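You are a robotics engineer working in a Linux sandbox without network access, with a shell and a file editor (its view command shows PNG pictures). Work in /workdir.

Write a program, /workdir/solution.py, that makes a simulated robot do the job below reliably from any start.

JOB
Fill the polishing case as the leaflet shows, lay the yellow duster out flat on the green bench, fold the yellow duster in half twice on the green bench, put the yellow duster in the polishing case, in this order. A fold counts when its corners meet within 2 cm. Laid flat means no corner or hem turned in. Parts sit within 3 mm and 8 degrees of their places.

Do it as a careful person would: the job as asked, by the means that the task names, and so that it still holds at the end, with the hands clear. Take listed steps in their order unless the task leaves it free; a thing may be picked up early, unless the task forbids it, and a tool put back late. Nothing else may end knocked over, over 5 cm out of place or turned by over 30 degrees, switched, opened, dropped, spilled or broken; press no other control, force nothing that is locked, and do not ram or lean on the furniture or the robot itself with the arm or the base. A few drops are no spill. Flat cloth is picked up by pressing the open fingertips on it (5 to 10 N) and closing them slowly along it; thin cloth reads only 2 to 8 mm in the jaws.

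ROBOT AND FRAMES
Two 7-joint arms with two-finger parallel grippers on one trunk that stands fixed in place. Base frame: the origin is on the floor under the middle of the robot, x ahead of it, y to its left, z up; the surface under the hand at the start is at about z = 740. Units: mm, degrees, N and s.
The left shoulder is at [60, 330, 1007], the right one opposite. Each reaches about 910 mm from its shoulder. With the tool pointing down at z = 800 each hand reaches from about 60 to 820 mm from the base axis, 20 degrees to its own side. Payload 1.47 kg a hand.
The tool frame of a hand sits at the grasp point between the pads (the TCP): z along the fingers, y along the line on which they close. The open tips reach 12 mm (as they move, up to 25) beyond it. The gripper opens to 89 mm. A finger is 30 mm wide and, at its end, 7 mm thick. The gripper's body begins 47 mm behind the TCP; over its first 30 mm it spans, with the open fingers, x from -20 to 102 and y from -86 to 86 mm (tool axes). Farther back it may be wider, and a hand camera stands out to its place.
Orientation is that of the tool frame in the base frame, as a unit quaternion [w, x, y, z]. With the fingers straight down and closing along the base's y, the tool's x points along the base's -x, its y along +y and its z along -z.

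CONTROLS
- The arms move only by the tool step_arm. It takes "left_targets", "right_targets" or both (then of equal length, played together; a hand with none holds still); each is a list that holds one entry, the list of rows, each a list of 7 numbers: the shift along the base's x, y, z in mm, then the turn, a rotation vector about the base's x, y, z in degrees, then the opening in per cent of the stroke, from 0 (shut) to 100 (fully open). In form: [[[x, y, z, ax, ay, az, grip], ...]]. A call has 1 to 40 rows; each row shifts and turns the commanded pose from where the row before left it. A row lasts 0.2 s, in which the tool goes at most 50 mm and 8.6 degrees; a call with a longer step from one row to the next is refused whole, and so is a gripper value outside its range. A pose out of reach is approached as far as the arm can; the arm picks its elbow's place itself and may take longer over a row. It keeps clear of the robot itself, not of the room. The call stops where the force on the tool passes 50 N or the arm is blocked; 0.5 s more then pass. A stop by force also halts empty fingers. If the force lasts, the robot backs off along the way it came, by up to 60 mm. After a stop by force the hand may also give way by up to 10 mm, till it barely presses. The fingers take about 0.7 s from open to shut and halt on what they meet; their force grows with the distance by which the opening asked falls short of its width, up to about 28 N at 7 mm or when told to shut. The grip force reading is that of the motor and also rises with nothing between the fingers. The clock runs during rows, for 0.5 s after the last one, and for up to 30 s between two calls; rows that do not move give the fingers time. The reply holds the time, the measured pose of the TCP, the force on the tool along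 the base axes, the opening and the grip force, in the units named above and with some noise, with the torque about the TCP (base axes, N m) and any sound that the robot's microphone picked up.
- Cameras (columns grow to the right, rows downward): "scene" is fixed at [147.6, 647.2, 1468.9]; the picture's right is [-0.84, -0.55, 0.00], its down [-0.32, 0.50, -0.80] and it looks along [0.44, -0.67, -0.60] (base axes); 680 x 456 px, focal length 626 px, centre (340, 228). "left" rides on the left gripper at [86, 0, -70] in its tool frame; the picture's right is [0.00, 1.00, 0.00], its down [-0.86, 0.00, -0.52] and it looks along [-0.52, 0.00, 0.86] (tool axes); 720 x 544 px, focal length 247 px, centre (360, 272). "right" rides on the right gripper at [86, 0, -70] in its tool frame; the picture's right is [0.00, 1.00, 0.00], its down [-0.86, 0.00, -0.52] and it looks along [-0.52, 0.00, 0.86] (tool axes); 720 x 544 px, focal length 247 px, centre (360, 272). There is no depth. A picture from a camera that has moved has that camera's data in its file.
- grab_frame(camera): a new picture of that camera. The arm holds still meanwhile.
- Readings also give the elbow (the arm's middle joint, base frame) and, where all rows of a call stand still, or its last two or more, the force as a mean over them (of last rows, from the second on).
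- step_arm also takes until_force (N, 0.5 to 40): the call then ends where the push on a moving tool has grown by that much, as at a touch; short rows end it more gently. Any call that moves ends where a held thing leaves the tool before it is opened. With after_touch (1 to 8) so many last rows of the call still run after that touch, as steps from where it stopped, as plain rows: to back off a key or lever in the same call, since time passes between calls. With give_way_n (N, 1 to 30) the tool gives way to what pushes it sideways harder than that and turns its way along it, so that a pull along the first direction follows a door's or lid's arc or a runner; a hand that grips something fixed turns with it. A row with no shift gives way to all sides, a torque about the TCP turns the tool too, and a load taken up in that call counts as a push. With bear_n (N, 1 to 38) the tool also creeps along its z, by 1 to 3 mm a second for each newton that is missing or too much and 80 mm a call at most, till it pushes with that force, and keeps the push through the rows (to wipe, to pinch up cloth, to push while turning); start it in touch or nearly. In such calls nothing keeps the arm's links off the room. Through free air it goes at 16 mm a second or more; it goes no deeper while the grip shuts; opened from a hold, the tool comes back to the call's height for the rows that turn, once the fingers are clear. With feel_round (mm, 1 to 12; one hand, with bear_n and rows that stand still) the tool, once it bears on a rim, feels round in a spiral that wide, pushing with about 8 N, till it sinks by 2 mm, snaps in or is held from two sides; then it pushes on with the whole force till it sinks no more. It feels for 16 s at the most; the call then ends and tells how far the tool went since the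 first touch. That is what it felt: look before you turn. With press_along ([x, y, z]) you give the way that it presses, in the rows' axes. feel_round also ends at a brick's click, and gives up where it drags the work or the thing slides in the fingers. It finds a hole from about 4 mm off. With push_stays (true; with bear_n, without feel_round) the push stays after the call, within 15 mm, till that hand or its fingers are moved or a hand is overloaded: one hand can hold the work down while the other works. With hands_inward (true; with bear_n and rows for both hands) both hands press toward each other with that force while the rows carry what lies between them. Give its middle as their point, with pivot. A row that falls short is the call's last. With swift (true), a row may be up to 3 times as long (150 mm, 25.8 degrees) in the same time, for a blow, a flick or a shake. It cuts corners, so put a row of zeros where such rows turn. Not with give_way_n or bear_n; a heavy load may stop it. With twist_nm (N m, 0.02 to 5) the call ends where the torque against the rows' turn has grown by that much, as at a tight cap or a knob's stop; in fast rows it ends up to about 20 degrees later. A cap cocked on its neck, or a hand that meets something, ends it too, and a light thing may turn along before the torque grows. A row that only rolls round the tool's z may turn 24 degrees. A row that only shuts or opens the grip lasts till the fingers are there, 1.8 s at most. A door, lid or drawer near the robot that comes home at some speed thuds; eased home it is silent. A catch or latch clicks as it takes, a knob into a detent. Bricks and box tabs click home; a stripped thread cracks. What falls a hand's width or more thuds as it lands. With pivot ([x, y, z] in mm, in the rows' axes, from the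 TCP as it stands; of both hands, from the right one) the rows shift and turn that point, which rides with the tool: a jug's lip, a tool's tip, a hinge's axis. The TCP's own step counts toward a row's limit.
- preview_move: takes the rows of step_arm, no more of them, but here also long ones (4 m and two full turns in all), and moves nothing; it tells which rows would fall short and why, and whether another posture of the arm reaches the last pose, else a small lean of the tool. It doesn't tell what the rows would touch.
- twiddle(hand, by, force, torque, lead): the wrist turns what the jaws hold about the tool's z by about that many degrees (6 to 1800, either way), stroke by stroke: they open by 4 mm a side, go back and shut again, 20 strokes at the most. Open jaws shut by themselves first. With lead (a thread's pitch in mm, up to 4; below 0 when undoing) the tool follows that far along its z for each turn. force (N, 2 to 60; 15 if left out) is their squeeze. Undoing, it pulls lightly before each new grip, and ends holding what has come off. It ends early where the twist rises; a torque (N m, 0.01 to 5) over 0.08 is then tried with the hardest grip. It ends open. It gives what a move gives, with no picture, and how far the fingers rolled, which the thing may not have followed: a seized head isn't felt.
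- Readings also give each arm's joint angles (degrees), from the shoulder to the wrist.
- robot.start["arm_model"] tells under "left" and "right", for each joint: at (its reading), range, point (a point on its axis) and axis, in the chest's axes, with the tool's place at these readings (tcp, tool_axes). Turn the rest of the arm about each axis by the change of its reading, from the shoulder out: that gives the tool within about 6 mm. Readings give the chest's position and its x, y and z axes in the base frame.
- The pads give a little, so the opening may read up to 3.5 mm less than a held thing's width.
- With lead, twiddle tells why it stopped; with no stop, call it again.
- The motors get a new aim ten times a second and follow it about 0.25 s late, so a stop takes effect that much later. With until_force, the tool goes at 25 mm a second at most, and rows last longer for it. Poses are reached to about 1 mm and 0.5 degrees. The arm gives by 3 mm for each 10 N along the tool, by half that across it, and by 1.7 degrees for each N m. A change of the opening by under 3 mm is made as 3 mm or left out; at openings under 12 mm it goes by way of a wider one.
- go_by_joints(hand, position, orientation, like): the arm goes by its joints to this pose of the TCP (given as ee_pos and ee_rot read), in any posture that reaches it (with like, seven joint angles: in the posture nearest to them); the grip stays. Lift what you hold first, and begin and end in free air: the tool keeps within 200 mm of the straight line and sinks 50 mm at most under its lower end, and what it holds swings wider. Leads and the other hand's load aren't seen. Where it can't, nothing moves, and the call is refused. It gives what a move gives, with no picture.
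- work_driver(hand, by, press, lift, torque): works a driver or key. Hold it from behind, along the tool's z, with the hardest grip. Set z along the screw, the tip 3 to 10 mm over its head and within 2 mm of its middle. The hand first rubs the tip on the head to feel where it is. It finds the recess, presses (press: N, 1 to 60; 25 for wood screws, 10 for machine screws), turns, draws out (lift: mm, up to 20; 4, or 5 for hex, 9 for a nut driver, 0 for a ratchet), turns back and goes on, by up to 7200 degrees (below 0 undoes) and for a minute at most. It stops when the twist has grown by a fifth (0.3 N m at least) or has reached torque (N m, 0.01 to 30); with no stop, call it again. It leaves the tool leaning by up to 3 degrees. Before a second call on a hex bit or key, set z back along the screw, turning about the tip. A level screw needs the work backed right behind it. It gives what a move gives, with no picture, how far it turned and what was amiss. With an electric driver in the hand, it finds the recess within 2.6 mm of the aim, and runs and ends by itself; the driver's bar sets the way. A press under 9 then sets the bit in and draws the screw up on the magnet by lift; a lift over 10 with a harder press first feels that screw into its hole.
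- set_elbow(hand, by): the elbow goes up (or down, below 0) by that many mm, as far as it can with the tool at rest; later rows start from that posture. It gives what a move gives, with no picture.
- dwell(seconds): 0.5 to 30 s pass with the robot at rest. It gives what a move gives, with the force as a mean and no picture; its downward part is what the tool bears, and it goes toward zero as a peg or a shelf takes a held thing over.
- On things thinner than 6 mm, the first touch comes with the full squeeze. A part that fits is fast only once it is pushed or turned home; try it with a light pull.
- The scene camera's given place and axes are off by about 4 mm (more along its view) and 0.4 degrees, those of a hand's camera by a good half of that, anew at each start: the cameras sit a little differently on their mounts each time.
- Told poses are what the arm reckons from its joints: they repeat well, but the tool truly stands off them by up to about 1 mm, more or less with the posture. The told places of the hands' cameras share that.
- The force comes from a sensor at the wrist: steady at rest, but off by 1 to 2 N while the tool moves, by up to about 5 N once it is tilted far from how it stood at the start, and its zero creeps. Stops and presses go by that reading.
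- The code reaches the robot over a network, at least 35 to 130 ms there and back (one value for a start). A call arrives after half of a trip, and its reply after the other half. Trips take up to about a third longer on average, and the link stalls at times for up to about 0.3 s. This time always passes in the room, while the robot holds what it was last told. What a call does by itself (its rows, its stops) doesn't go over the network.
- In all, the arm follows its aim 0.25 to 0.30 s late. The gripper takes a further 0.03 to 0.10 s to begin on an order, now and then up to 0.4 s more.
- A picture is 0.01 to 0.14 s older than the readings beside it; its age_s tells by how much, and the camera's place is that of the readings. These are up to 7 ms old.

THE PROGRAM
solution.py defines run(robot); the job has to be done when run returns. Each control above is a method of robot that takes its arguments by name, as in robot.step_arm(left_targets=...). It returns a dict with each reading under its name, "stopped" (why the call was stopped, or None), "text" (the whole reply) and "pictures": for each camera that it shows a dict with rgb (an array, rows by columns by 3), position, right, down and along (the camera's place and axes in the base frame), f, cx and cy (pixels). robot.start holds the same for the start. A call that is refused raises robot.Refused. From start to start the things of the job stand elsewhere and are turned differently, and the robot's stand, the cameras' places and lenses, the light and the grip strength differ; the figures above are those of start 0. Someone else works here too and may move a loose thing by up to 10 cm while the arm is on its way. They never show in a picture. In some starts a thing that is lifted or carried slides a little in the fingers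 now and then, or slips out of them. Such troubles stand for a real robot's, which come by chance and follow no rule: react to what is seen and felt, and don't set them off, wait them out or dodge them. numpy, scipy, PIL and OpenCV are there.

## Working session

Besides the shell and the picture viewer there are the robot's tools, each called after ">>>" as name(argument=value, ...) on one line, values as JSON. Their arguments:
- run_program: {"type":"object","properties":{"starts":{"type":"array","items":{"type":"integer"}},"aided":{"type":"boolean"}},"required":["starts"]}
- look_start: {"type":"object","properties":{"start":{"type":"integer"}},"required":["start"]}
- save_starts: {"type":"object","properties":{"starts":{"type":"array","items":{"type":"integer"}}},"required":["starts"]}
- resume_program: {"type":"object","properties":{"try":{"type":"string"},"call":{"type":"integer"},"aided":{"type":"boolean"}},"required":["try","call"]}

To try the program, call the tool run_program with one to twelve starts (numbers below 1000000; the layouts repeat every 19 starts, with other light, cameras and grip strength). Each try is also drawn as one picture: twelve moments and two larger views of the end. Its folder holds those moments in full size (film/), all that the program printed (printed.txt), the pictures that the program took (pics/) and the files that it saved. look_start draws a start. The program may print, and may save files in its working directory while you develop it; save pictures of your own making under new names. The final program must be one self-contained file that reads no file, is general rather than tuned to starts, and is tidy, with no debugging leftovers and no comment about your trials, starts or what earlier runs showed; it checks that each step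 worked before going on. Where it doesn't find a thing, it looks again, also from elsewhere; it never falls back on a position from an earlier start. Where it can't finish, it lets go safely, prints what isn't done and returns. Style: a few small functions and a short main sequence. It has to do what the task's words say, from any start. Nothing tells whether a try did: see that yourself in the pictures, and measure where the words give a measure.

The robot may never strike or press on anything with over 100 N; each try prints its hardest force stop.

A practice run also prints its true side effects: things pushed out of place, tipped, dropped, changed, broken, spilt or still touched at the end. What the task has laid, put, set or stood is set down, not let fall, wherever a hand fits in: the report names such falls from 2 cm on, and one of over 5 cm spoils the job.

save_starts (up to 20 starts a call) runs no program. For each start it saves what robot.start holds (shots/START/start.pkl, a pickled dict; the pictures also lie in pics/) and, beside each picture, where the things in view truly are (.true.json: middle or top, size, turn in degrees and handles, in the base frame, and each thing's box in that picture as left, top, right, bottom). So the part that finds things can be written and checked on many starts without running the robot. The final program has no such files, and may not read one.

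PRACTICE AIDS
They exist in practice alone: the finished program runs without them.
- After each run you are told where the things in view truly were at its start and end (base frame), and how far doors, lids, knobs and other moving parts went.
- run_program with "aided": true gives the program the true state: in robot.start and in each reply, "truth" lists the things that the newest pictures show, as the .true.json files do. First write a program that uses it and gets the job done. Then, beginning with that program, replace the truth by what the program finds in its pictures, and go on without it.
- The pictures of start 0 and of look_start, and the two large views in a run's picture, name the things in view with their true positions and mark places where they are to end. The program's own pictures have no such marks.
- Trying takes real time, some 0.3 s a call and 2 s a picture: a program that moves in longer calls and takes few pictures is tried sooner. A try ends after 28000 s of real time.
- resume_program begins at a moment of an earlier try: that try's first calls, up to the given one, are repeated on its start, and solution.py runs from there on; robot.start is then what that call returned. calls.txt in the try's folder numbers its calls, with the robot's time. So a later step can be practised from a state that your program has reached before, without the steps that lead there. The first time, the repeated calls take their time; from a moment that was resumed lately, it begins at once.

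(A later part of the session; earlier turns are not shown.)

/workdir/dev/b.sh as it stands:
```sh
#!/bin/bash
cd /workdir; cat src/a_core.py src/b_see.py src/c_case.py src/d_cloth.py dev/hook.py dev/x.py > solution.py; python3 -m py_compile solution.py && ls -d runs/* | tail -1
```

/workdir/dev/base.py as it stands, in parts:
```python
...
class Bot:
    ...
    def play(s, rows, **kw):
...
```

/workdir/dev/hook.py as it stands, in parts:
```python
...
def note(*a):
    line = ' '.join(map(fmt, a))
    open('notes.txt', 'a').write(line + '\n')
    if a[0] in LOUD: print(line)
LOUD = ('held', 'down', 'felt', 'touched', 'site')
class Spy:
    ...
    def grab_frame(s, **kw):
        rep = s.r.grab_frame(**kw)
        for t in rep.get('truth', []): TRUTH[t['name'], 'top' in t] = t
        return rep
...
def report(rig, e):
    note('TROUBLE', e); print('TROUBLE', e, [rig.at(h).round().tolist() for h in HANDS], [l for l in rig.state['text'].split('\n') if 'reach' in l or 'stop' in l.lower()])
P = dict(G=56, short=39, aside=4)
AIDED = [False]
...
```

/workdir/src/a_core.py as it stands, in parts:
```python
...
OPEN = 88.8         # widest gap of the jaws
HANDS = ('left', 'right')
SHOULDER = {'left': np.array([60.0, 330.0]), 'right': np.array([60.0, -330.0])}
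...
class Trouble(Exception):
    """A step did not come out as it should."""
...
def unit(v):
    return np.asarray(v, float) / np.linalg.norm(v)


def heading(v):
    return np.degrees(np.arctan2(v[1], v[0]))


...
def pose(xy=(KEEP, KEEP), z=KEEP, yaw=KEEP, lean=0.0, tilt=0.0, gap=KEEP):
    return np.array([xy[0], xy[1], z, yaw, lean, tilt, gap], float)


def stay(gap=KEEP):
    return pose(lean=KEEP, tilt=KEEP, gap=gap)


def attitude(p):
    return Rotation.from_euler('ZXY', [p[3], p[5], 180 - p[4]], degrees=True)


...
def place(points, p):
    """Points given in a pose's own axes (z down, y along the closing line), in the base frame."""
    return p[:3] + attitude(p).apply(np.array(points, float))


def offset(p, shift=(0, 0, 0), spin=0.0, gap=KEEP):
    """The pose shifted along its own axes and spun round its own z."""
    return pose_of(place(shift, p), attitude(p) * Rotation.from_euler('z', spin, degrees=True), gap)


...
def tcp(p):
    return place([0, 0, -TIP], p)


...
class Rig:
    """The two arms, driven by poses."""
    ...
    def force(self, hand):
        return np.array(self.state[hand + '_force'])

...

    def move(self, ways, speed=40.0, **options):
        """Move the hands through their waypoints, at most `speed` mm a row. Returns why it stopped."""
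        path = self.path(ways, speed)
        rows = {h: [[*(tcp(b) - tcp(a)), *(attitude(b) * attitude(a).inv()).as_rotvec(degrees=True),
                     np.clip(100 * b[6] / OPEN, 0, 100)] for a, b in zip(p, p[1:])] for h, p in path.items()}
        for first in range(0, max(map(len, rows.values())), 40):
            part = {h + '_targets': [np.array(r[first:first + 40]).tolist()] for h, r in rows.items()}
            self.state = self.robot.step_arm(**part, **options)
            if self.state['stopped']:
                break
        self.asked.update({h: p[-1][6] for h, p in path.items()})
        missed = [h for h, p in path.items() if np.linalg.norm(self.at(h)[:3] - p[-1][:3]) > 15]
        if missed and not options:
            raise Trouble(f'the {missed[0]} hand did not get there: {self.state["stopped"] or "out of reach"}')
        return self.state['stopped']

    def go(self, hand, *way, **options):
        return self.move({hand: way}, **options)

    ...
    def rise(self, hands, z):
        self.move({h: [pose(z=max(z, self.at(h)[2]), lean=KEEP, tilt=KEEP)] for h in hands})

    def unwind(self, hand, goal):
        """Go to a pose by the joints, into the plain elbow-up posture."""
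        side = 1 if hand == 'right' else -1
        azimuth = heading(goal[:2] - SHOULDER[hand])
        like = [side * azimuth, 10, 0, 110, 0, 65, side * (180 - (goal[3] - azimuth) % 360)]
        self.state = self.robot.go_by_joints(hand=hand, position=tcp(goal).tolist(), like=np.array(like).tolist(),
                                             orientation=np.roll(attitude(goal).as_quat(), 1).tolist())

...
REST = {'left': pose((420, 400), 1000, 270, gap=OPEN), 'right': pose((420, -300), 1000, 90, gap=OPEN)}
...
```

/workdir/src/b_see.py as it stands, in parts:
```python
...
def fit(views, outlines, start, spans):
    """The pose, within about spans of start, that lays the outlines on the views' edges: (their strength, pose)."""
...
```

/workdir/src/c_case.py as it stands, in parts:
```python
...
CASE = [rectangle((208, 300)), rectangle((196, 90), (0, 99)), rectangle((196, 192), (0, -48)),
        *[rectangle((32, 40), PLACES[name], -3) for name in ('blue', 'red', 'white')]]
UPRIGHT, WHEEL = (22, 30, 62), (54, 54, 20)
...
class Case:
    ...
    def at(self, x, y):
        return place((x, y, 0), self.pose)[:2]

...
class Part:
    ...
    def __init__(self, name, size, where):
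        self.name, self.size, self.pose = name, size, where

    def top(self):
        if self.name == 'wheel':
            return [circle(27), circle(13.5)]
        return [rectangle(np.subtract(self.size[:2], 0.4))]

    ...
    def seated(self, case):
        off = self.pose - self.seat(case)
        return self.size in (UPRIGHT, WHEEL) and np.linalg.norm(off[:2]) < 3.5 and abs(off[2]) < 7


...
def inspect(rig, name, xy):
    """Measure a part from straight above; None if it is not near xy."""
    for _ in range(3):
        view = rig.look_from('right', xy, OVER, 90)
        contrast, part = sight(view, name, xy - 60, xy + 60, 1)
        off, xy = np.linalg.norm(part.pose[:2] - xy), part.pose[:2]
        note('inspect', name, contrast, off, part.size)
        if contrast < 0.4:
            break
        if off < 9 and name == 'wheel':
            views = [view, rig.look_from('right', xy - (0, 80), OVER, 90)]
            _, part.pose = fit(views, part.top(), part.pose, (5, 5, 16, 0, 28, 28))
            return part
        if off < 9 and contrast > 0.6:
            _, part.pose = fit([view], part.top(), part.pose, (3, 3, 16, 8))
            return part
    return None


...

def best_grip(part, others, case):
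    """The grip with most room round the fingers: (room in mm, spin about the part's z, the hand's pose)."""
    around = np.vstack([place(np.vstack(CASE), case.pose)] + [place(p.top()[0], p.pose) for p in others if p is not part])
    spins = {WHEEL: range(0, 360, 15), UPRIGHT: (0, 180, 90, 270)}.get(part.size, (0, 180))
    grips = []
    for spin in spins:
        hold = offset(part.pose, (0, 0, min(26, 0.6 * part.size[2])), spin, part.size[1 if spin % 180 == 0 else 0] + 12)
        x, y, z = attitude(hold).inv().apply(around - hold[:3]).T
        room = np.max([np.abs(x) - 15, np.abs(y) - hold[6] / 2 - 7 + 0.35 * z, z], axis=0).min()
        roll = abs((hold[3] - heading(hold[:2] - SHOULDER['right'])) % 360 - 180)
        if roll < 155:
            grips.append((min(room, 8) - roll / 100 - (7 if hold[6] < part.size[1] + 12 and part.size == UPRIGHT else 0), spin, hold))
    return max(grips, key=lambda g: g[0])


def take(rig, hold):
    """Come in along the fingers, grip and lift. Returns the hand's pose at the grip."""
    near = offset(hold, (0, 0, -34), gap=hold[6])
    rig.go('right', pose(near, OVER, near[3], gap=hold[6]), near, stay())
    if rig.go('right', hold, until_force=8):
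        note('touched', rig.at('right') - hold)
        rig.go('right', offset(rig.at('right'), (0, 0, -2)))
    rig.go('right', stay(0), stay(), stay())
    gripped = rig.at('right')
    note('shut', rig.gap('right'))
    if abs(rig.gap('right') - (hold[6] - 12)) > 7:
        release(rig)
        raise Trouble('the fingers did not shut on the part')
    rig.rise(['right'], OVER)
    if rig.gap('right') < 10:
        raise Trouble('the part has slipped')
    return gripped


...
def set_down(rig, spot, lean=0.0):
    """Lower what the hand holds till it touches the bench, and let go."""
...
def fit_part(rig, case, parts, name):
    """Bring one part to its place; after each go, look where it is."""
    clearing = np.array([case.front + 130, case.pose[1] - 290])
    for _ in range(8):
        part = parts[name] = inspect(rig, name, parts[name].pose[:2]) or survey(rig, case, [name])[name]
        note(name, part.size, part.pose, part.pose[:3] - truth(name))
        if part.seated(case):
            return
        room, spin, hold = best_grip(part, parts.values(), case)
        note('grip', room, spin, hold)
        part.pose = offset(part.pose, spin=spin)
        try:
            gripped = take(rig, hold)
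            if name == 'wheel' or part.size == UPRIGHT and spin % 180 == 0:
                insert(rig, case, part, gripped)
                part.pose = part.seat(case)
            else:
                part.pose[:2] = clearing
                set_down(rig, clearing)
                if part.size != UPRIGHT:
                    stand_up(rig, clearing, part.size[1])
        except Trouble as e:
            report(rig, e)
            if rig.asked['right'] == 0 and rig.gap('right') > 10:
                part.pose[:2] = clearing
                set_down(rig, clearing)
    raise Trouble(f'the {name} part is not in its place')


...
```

View /workdir/dev/a.png

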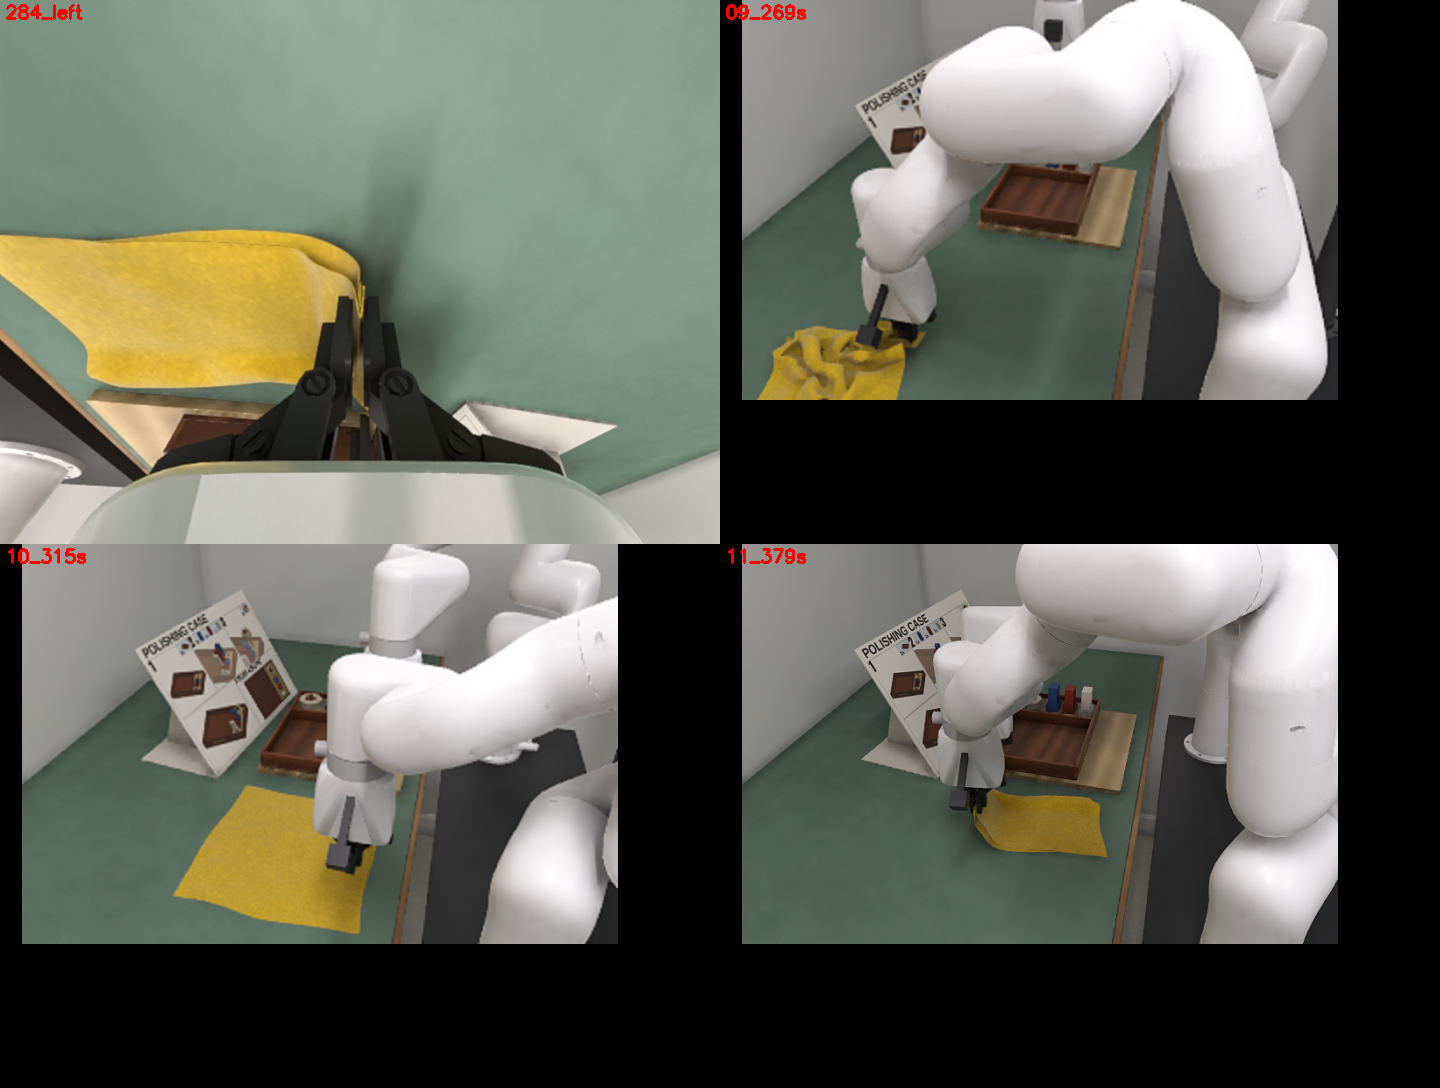

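```bash
cd /workdir; cp dev/x.py dev/x_full.py; cat > dev/x.py <<'E'
def run(robot):
    rig = Rig(Spy(robot)); AIDED[0] = True
    rig.asked = {h: 0 for h in HANDS}
    a = {h: rig.at(h) for h in HANDS}
    way = unit(np.array([-1, -0.15]))
    for k in range(1, 7):
        rig.move({h: [pose(a[h][:2] + way * 6 * k, a[h][2] + 8 * k, *a[h][3:]), stay(), stay()] for h in HANDS})
        print(k, [(rig.at(h)[:6].round().tolist(), rig.force(h).round().tolist(), rig.state[h + '_wrist_torque']) for h in HANDS], rig.state['right_joint angles'], rig.state['right_elbow'])
    robot.grab_frame(camera='right'); robot.grab_frame(camera='scene')
E
dev/b.sh
```

```text
runs/081_start35
```

>>> resume_program(try="081_start35", call=244, aided=true)

```text
start 35: the program ran to its end; ended at 385 s after 8 calls; force stops 1, the hardest at 50 N; side effects: lk duster is still touched; picture: runs/082_start35/film.png
truly, at the start (base frame, mm): white compound bar middle [254.0, -163.0, 783.0], turned -33.0 degrees; red compound bar middle [274.0, -208.0, 783.0], turned -90.0 degrees; blue compound bar middle [259.0, -423.0, 783.0], turned -118.0 degrees; hard buffing wheel middle [269.0, -290.0, 762.0], turned 18.0 degrees; yellow duster middle [614.0, 292.0, 753.0], its own corners [[521.0, 193.0, 741.0], [732.0, 245.0, 741.0], [694.0, 398.0, 741.0], [498.0, 352.0, 741.0]], 40% lying open; green bench top [595.0, -192.0, 740.0], turned -90.0 degrees; polishing case top [434.0, -218.0, 758.0], turned -90.0 degrees; polishing case middle [434.0, -265.0, 779.0], turned -90.0 degrees; polishing leaflet middle [685.0, -280.0, 873.0], turned -97.0 degrees; polishing board middle [392.0, -265.0, 746.0], turned -90.0 degrees
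truly, at the end (base frame, mm): white compound bar middle [358.0, -363.0, 805.0], turned -90.0 degrees; red compound bar middle [398.0, -363.0, 805.0], turned -90.0 degrees; blue compound bar middle [438.0, -363.0, 805.0], turned -90.0 degrees; hard buffing wheel middle [496.0, -362.0, 784.0], turned 9.0 degrees; yellow duster middle [387.0, 23.0, 770.0], its own corners [[239.0, 74.0, 742.0], [246.0, 67.0, 741.0], [445.0, 101.0, 829.0], [445.0, 102.0, 833.0]], 36% lying open; green bench top [595.0, -192.0, 740.0], turned -90.0 degrees; polishing case top [434.0, -217.0, 758.0], turned -90.0 degrees; polishing board middle [392.0, -265.0, 746.0], turned -90.0 degrees; polishing case middle [434.0, -265.0, 779.0], turned -90.0 degrees; polishing leaflet middle [685.0, -280.0, 873.0], turned -97.0 degrees
1 [([476.0, 85.0, 790.0, 279.0, 5.0, -1.0], [1.0, -3.0, -1.0], [-0.06, -0.03, 0.03]), ([503.0, -21.0, 791.0, 99.0, 15.0, 1.0], [-0.0, 2.0, 1.0], [0.14, 0.16, 0.05])] [80.0, 37.3, -57.0, 112.8, 58.0, 56.3, 72.3] [138.0, -139.9, 1223.2]
2 [([470.0, 83.0, 799.0, 279.0, 5.0, -1.0], [0.0, -2.0, -1.0], [-0.01, -0.03, 0.02]), ([494.0, -24.0, 796.0, 99.0, 15.0, 1.0], [-1.0, 2.0, 2.0], [0.02, 0.03, 0.01])] [82.0, 35.1, -58.1, 115.2, 57.2, 55.4, 72.7] [131.1, -147.0, 1231.0]
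3 [([465.0, 83.0, 807.0, 279.0, 5.0, -1.0], [0.0, -1.0, -1.0], [-0.02, -0.04, 0.03]), ([491.0, -23.0, 807.0, 99.0, 15.0, 1.0], [0.0, 1.0, 1.0], [0.02, 0.12, 0.05])] [83.8, 33.7, -59.6, 115.5, 55.2, 55.7, 74.5] [125.0, -150.9, 1236.0]
4 [([459.0, 82.0, 815.0, 279.0, 5.0, -1.0], [1.0, -2.0, -0.0], [-0.03, -0.03, 0.04]), ([485.0, -23.0, 817.0, 100.0, 15.0, 0.0], [0.0, 2.0, 2.0], [-0.03, 0.11, 0.05])] [85.8, 31.6, -61.1, 116.9, 53.7, 55.2, 74.9] [119.0, -159.0, 1243.0]
5 [([452.0, 81.0, 823.0, 279.0, 5.0, -1.0], [0.0, -2.0, -1.0], [0.04, -0.03, 0.02]), ([479.0, -25.0, 823.0, 99.0, 15.0, 1.0], [1.0, 1.0, 1.0], [0.09, 0.17, 0.05])] [87.6, 30.1, -62.4, 118.1, 52.4, 55.0, 76.4] [112.9, -164.1, 1248.1]
6 [([447.0, 80.0, 831.0, 279.0, 4.0, -0.0], [0.0, -1.0, -0.0], [0.02, 0.0, 0.02]), ([473.0, -25.0, 833.0, 99.0, 15.0, 0.0], [-3.0, 0.0, 1.0], [-0.01, 0.1, 0.01])] [90.0, 27.7, -64.3, 119.4, 50.8, 54.6, 77.4] [107.1, -174.0, 1256.0]
```

```bash
cd /workdir; cat > dev/x.py <<'E'
def run(robot):
    rig = Rig(Spy(robot)); AIDED[0] = True
    rig.asked = {h: 0 for h in HANDS}
    a = {h: rig.at(h) for h in HANDS}
    way = unit(np.array([-1, -0.15]))
    show = lambda: print([(rig.at(h)[:6].round().tolist(), rig.force(h).round().tolist()) for h in HANDS], rig.state['right_joint angles'], rig.state['right_elbow'], rig.state['stopped'])
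    show()
    robot.grab_frame(camera='right')
    try: rig.move({h: [pose(a[h][:2] + way * s, z, *a[h][3:]) for s, z in ((32, 830), (86, 843), (140, 820))] for h in HANDS}, speed=12)
    except Trouble as e: pass
    show()
    robot.grab_frame(camera='right'); robot.grab_frame(camera='scene')
E
dev/b.sh
```

```text
runs/082_start35
```

>>> resume_program(try="081_start35", call=244)

```text
start 35: the program ran to its end; ended at 382 s after 4 calls; force stops 0; side effects: lk duster is still touched; picture: runs/083_start35/film.png
truly, at the start (base frame, mm): white compound bar middle [254.0, -163.0, 783.0], turned -33.0 degrees; red compound bar middle [274.0, -208.0, 783.0], turned -90.0 degrees; blue compound bar middle [259.0, -423.0, 783.0], turned -118.0 degrees; hard buffing wheel middle [269.0, -290.0, 762.0], turned 18.0 degrees; yellow duster middle [614.0, 292.0, 753.0], its own corners [[521.0, 193.0, 741.0], [732.0, 245.0, 741.0], [694.0, 398.0, 741.0], [498.0, 352.0, 741.0]], 40% lying open; green bench top [595.0, -192.0, 740.0], turned -90.0 degrees; polishing case top [434.0, -218.0, 758.0], turned -90.0 degrees; polishing case middle [434.0, -265.0, 779.0], turned -90.0 degrees; polishing leaflet middle [685.0, -280.0, 873.0], turned -97.0 degrees; polishing board middle [392.0, -265.0, 746.0], turned -90.0 degrees
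truly, at the end (base frame, mm): hard buffing wheel middle [496.0, -362.0, 784.0], turned 9.0 degrees; yellow duster middle [349.0, 18.0, 766.0], its own corners [[237.0, 73.0, 742.0], [245.0, 67.0, 741.0], [342.0, 87.0, 818.0], [342.0, 88.0, 822.0]], 28% lying open; green bench top [595.0, -192.0, 740.0], turned -90.0 degrees; polishing board middle [392.0, -265.0, 746.0], turned -90.0 degrees; polishing case middle [434.0, -265.0, 779.0], turned -90.0 degrees; polishing leaflet middle [685.0, -280.0, 873.0], turned -97.0 degrees
[([482.0, 85.0, 783.0, 279.0, 5.0, -1.0], [1.0, -3.0, -0.0]), ([509.0, -20.0, 784.0, 99.0, 15.0, 0.0], [-2.0, 1.0, 2.0])] [78.8, 38.8, -56.0, 111.9, 59.3, 55.9, 71.6] [142.9, -136.1, 1216.9] None
[([344.0, 65.0, 820.0, 279.0, 5.0, -1.0], [0.0, -3.0, -0.0]), ([369.0, -41.0, 818.0, 99.0, 15.0, 1.0], [-0.0, 2.0, 1.0])] [129.2, 14.9, -91.7, 141.0, 45.7, 41.7, 83.7] [53.9, -240.1, 1290.9] None
```

```bash
cd /workdir; python3 - <<'E'
s=open('src/a_core.py').read()
i=s.index('    def move(self'); j=s.index('    def go(self')
s=s[:i]+'''    def play(self, path, **options):
        rows = {h: [[*(tcp(b) - tcp(a)), *(attitude(b) * attitude(a).inv()).as_rotvec(degrees=True),
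                     np.clip(100 * b[6] / OPEN, 0, 100)] for a, b in zip(p, p[1:])] for h, p in path.items()}
        for first in range(0, max(map(len, rows.values())), 40):
            part = {h + '_targets': [np.array(r[first:first + 40]).tolist()] for h, r in rows.items()}
            self.state = self.robot.step_arm(**part, **options)
            if self.state['stopped']:
                break
        self.asked.update({h: p[-1][6] for h, p in path.items()})
        return self.state['stopped']

    def move(self, ways, speed=40.0, **options):
        """Move the hands through their waypoints, at most `speed` mm a row. Returns why it stopped.

        A slow move goes on once more after a stop by a force that does not last.
        """
        path = self.path(ways, speed)
        stopped = self.play(path, **options)
        if stopped and 'force' in stopped and speed <= 30 and not options:
            note('force stop', stopped)
            done = np.argmin(sum(np.linalg.norm((p[:-1] - self.at(h))[:, :6], axis=1) for h, p in path.items()))
            stopped = self.play(self.path({h: p[done + 1:] for h, p in path.items()}, speed))
        missed = [h for h, p in path.items() if np.linalg.norm(self.at(h)[:3] - p[-1][:3]) > 15]
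        if missed and not options:
            raise Trouble(f'the {missed[0]} hand did not get there: {stopped or "out of reach"}')
        return stopped

'''+s[j:]
open('src/a_core.py','w').write(s)
s=open('src/c_case.py').read()
s=s.replace('''        self.name, self.size, self.pose = name, size, where
''','''        self.name, self.size, self.pose = name, size, where
        self.upright = size in (UPRIGHT, WHEEL)
''')
s=s.replace("return self.size in (UPRIGHT, WHEEL) and np","return self.upright and np")
s=s.replace('''            _, part.pose = fit(views, part.top(), part.pose, (5, 5, 16, 0, 28, 28))
''','''            _, top = fit(views, part.top(), part.pose, (5, 5, 16, 0, 28, 28))
            slant = (place((0, 0, 10), top) - top[:3])[:2]
            part.upright = np.linalg.norm(slant) < 1.2
            part.pose = pose(top[:2] + slant * (not part.upright), top[2], heading(slant))
''')
i=s.index('def best_grip'); j=s.index('def take')
s=s[:i]+'''def best_grip(part, others, case):
    """The grip with room round the fingers: the hand's pose, and whether the part can go in when held so."""
    around = np.vstack([place(np.vstack(CASE), case.pose)] + [place(p.top()[0], p.pose) for p in others if p is not part])
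    grips = []
    for spin in range(0, 360, 180 if not part.upright else 15 if part.name == 'wheel' else 90):
        width = part.size[1 if spin % 180 == 0 else 0]
        hold = offset(part.pose, (0, 0, min(26, 0.65 * part.size[2])), spin, width + 12)
        x, y, z = attitude(hold).inv().apply(around - hold[:3]).T
        room = np.max([np.abs(x) - 15, np.abs(y) - hold[6] / 2 - 7 + 0.35 * z, z], axis=0).min()
        roll = abs((hold[3] - heading(hold[:2] - SHOULDER['right'])) % 360 - 180)
        ready = part.upright and width == part.size[1]
        if roll < 155:
            grips.append((min(room, 8) + 7 * ready - roll / 100, hold, ready))
    return max(grips, key=lambda g: g[0])[1:]


'''+s[j:]
s=s.replace('''        room, spin, hold = best_grip(part, parts.values(), case)
        note('grip', room, spin, hold)
        part.pose = offset(part.pose, spin=spin)
''','''        hold, ready = best_grip(part, parts.values(), case)
        note('grip', ready, hold)
        part.pose[3] = hold[3]
''')
s=s.replace("if name == 'wheel' or part.size == UPRIGHT and spin % 180 == 0:","if ready:")
s=s.replace("if part.size != UPRIGHT:","if part.size not in (UPRIGHT, WHEEL):")
s=s.replace('''                set_down(rig, clearing)
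    raise''','''                set_down(rig, clearing)
            rig.rise(['right'], 940)
            rig.unwind('right', REST['right'])
    raise''')
open('src/c_case.py','w').write(s)
s=open('dev/hook.py').read()
s=s.replace("LOUD = ('held', 'down', 'felt', 'touched', 'site')","LOUD = ('felt', 'touched', 'force stop')")
s=s.replace("[l for l in rig.state['text'].split('\\n') if 'reach' in l or 'stop' in l.lower()])","[l[60:] for l in rig.state['text'].split('\\n') if 'reach' in l])").replace("[rig.at(h).round().tolist() for h in HANDS]","[rig.at(h).round().astype(int).tolist() for h in HANDS]")
open('dev/hook.py','w').write(s)
E
cp dev/x_full.py dev/x.py; dev/b.sh
```

```text
runs/083_start35
```

>>> run_program(starts=[19,35,37,23], aided=true)

```text
start 19: the program ran to its end; ended at 346 s after 209 calls; force stops 0; side effects: lk duster is still touched; picture: runs/084_start19/film.png
truly, at the start (base frame, mm): white compound bar middle [391.0, -273.0, 783.0], turned 133.0 degrees; red compound bar middle [359.0, -195.0, 783.0], turned 77.0 degrees; blue compound bar middle [365.0, -415.0, 783.0], turned 171.0 degrees; hard buffing wheel middle [329.0, -339.0, 758.0], turned -69.0 degrees; yellow duster middle [709.0, 323.0, 753.0], its own corners [[586.0, 264.0, 741.0], [803.0, 238.0, 741.0], [821.0, 393.0, 741.0], [621.0, 420.0, 741.0]], 40% lying open; green bench top [695.0, -192.0, 740.0], turned -90.0 degrees; polishing case top [534.0, -217.0, 758.0], turned -90.0 degrees; polishing case middle [534.0, -265.0, 779.0], turned -90.0 degrees; polishing board middle [492.0, -265.0, 746.0], turned -90.0 degrees
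truly, at the end (base frame, mm): white compound bar middle [458.0, -363.0, 805.0], turned 90.0 degrees; red compound bar middle [497.0, -363.0, 805.0], turned 90.0 degrees; blue compound bar middle [537.0, -364.0, 805.0], turned -90.0 degrees; hard buffing wheel middle [595.0, -364.0, 784.0], turned -44.0 degrees; yellow duster middle [482.0, 181.0, 839.0], its own corners [[335.0, 124.0, 767.0], [350.0, 111.0, 770.0], [617.0, 242.0, 770.0], [609.0, 251.0, 773.0]], 11% lying open; green bench top [695.0, -192.0, 740.0], turned -90.0 degrees; polishing case top [534.0, -218.0, 758.0], turned -90.0 degrees; polishing board middle [492.0, -265.0, 746.0], turned -90.0 degrees
FILLED
left error [-3.8  0.7  0. ]
flat seen-true [[0, 0], [-1, 0], [-2, 0], [0, -1]] area 0.99
TROUBLE the left hand did not get there: out of reach [[603, 238, 902, 204, 0, 0, 0], [365, 126, 901, 205, 0, 0, 0]] ['ow 21 (row 21: joint 1 at its end (1 is at the shoulder); short by 3.0 mm and 1.0 degrees)']

start 35: the program ran to its end; ended at 383 s after 247 calls; force stops 0; side effects: none; picture: runs/084_start35/film.png
truly, at the start (base frame, mm): white compound bar middle [254.0, -163.0, 783.0], turned -33.0 degrees; red compound bar middle [274.0, -208.0, 783.0], turned -90.0 degrees; blue compound bar middle [259.0, -423.0, 783.0], turned -118.0 degrees; hard buffing wheel middle [269.0, -290.0, 762.0], turned 18.0 degrees; yellow duster middle [614.0, 292.0, 753.0], its own corners [[521.0, 193.0, 741.0], [732.0, 245.0, 741.0], [694.0, 398.0, 741.0], [498.0, 352.0, 741.0]], 40% lying open; green bench top [595.0, -192.0, 740.0], turned -90.0 degrees; polishing case top [434.0, -218.0, 758.0], turned -90.0 degrees; polishing case middle [434.0, -265.0, 779.0], turned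 -90.0 degrees; polishing leaflet middle [685.0, -280.0, 873.0], turned -97.0 degrees; polishing board middle [392.0, -265.0, 746.0], turned -90.0 degrees
truly, at the end (base frame, mm): white compound bar middle [358.0, -363.0, 805.0], turned -90.0 degrees; red compound bar middle [398.0, -363.0, 805.0], turned -90.0 degrees; blue compound bar middle [438.0, -363.0, 805.0], turned -90.0 degrees; hard buffing wheel middle [495.0, -363.0, 784.0], turned 9.0 degrees; yellow duster middle [324.0, 12.0, 746.0], its own corners [[240.0, 78.0, 741.0], [248.0, 72.0, 741.0], [248.0, 64.0, 755.0], [243.0, 68.0, 753.0]], 28% lying open; green bench top [595.0, -192.0, 740.0], turned -90.0 degrees; polishing case top [434.0, -217.0, 758.0], turned -90.0 degrees; polishing board middle [392.0, -265.0, 746.0], turned -90.0 degrees; polishing case middle [434.0, -265.0, 779.0], turned -90.0 degrees
FILLED
left error [-0.  -0.5  0. ]
flat seen-true [[-1, 1], [0, 3], [-2, 1], [-1, 0]] area 0.99
hang1 2.4 2.4 B-T z near 0 far 0
fold1 bottom-top near (7, -6) far (7, -7) len 303
lift2 4.4 11.6 B2, T2 - tips [[-1, 17, -2], [-2, 22, 3]]
TROUBLE the left hand did not get there: out of reach [[272, 49, 816, 278, 5, 27, 0], [289, -58, 808, 98, 14, -30, 0]] ['ow 2 (row 2: joint 1 at its end (1 is at the shoulder); short by 7.0 mm and 3.0 degrees)']

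start 37: the program ran to its end; ended at 530 s after 306 calls; force stops 0; side effects: none; picture: runs/084_start37/film.png
truly, at the start (base frame, mm): white compound bar middle [301.0, -63.0, 783.0], turned -104.0 degrees; red compound bar middle [336.0, -127.0, 783.0], turned 125.0 degrees; blue compound bar middle [324.0, -176.0, 783.0], turned -90.0 degrees; hard buffing wheel middle [276.0, -269.0, 758.0], turned -116.0 degrees; yellow duster middle [627.0, 425.0, 753.0], its own corners [[498.0, 382.0, 741.0], [710.0, 329.0, 741.0], [747.0, 481.0, 741.0], [553.0, 533.0, 741.0]], 40% lying open; green bench top [645.0, -92.0, 740.0], turned -90.0 degrees; polishing case top [484.0, -117.0, 758.0], turned -90.0 degrees; polishing case middle [484.0, -165.0, 779.0], turned -90.0 degrees; polishing board middle [442.0, -165.0, 746.0], turned -90.0 degrees; polishing leaflet middle [790.0, -144.0, 873.0], turned -76.0 degrees
truly, at the end (base frame, mm): white compound bar middle [410.0, -263.0, 805.0], turned -90.0 degrees; red compound bar middle [449.0, -263.0, 805.0], turned 90.0 degrees; blue compound bar middle [489.0, -263.0, 805.0], turned -91.0 degrees; hard buffing wheel middle [547.0, -262.0, 784.0], turned -111.0 degrees; yellow duster middle [456.0, -60.0, 773.0], its own corners [[445.0, 73.0, 741.0], [467.0, 65.0, 741.0], [391.0, -52.0, 759.0], [429.0, -43.0, 759.0]], 25% lying open; green bench top [645.0, -92.0, 740.0], turned -90.0 degrees; polishing case top [484.0, -117.0, 758.0], turned -90.0 degrees; polishing case middle [485.0, -165.0, 779.0], turned -90.0 degrees; polishing board middle [442.0, -165.0, 746.0], turned -90.0 degrees; polishing leaflet middle [790.0, -144.0, 873.0], turned -76.0 degrees
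felt [0.2, 0.0, 0.5]
touched [0.5, -0.2, 9.5, 0.2, -0.2, -0.2, 0.0]
TROUBLE the fingers did not shut on the part [[420, 400, 1000, 270, 0, 0, 89], [391, -456, 880, 156, 0, 0, 12]] []
FILLED
left error [-2.8 -1.   0. ]
flat seen-true [[-1, 1], [-3, -1], [0, -3], [2, 0]] area 0.98
hang1 2.4 2.4 B-T z near 5 far -1
fold1 bottom-top near (4, -13) far (4, -5) len 303
lift2 4.0 12.0 B2, T2 - tips [[-2, 22, -4], [-2, 25, 4]]
let2 spread 11 T1,T2,B2 - B1 [[-7, 9, 0], [-7, 7, 4], [-3, 5, 4]]
fold2 spread 11 T1,T2,B2 - B1 [[-7, 9, 0], [-7, 7, 4], [-3, 5, 4]]
case spread 141 T1,T2,B2 - B1 [[-22, 8, 0], [-38, -108, 18], [-76, -117, 18]]

start 23: the program ran to its end; ended at 451 s after 261 calls; force stops 0; side effects: lk duster is still touched; picture: runs/084_start23/film.png
truly, at the start (base frame, mm): white compound bar middle [398.0, -209.0, 783.0], turned -22.0 degrees; red compound bar middle [407.0, -101.0, 783.0], turned 65.0 degrees; blue compound bar middle [426.0, -266.0, 783.0], turned -4.0 degrees; hard buffing wheel middle [404.0, -334.0, 762.0], turned -163.0 degrees; yellow duster middle [706.0, 368.0, 753.0], its own corners [[589.0, 299.0, 741.0], [807.0, 291.0, 741.0], [812.0, 448.0, 741.0], [611.0, 458.0, 741.0]], 39% lying open; green bench top [745.0, -142.0, 740.0], turned -90.0 degrees; polishing case top [584.0, -167.0, 758.0], turned -90.0 degrees; polishing board middle [542.0, -215.0, 746.0], turned -90.0 degrees; polishing case middle [584.0, -215.0, 779.0], turned -90.0 degrees
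truly, at the end (base frame, mm): white compound bar middle [508.0, -313.0, 805.0], turned -90.0 degrees; red compound bar middle [548.0, -313.0, 805.0], turned -90.0 degrees; blue compound bar middle [588.0, -312.0, 805.0], turned -90.0 degrees; hard buffing wheel middle [646.0, -312.0, 784.0], turned -169.0 degrees; yellow duster middle [520.0, 198.0, 839.0], its own corners [[403.0, 91.0, 766.0], [411.0, 95.0, 770.0], [633.0, 293.0, 768.0], [623.0, 298.0, 770.0]], 11% lying open; green bench top [745.0, -142.0, 740.0], turned -90.0 degrees; polishing case top [584.0, -167.0, 758.0], turned -90.0 degrees; polishing board middle [542.0, -215.0, 746.0], turned -90.0 degrees; red tape gun middle [744.0, 629.0, 769.0], turned 10.0 degrees; polishing case middle [584.0, -215.0, 779.0], turned -90.0 degrees
TROUBLE the part has slipped [[420, 400, 1000, 270, 0, 0, 89], [424, -267, 880, 266, 0, 0, 0]] []
TROUBLE the part has slipped [[420, 400, 1000, 270, 0, 0, 89], [406, -101, 879, 155, 0, 0, 0]] []
TROUBLE the fingers did not shut on the part [[420, 400, 1000, 270, 0, 0, 89], [381, -75, 874, 138, 0, 0, 12]] []
FILLED
left error [-1.6 -3.5  0. ]
flat seen-true [[1, -1], [1, 0], [3, 0], [2, 1]] area 1.00
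TROUBLE the left hand did not get there: out of reach [[626, 286, 901, 215, 0, 0, 0], [417, 116, 901, 219, 0, -1, 0]] ['ow 19 (row 19: joint 1 at its end (1 is at the shoulder); short by 18.0 mm and 5.0 degrees)']
```

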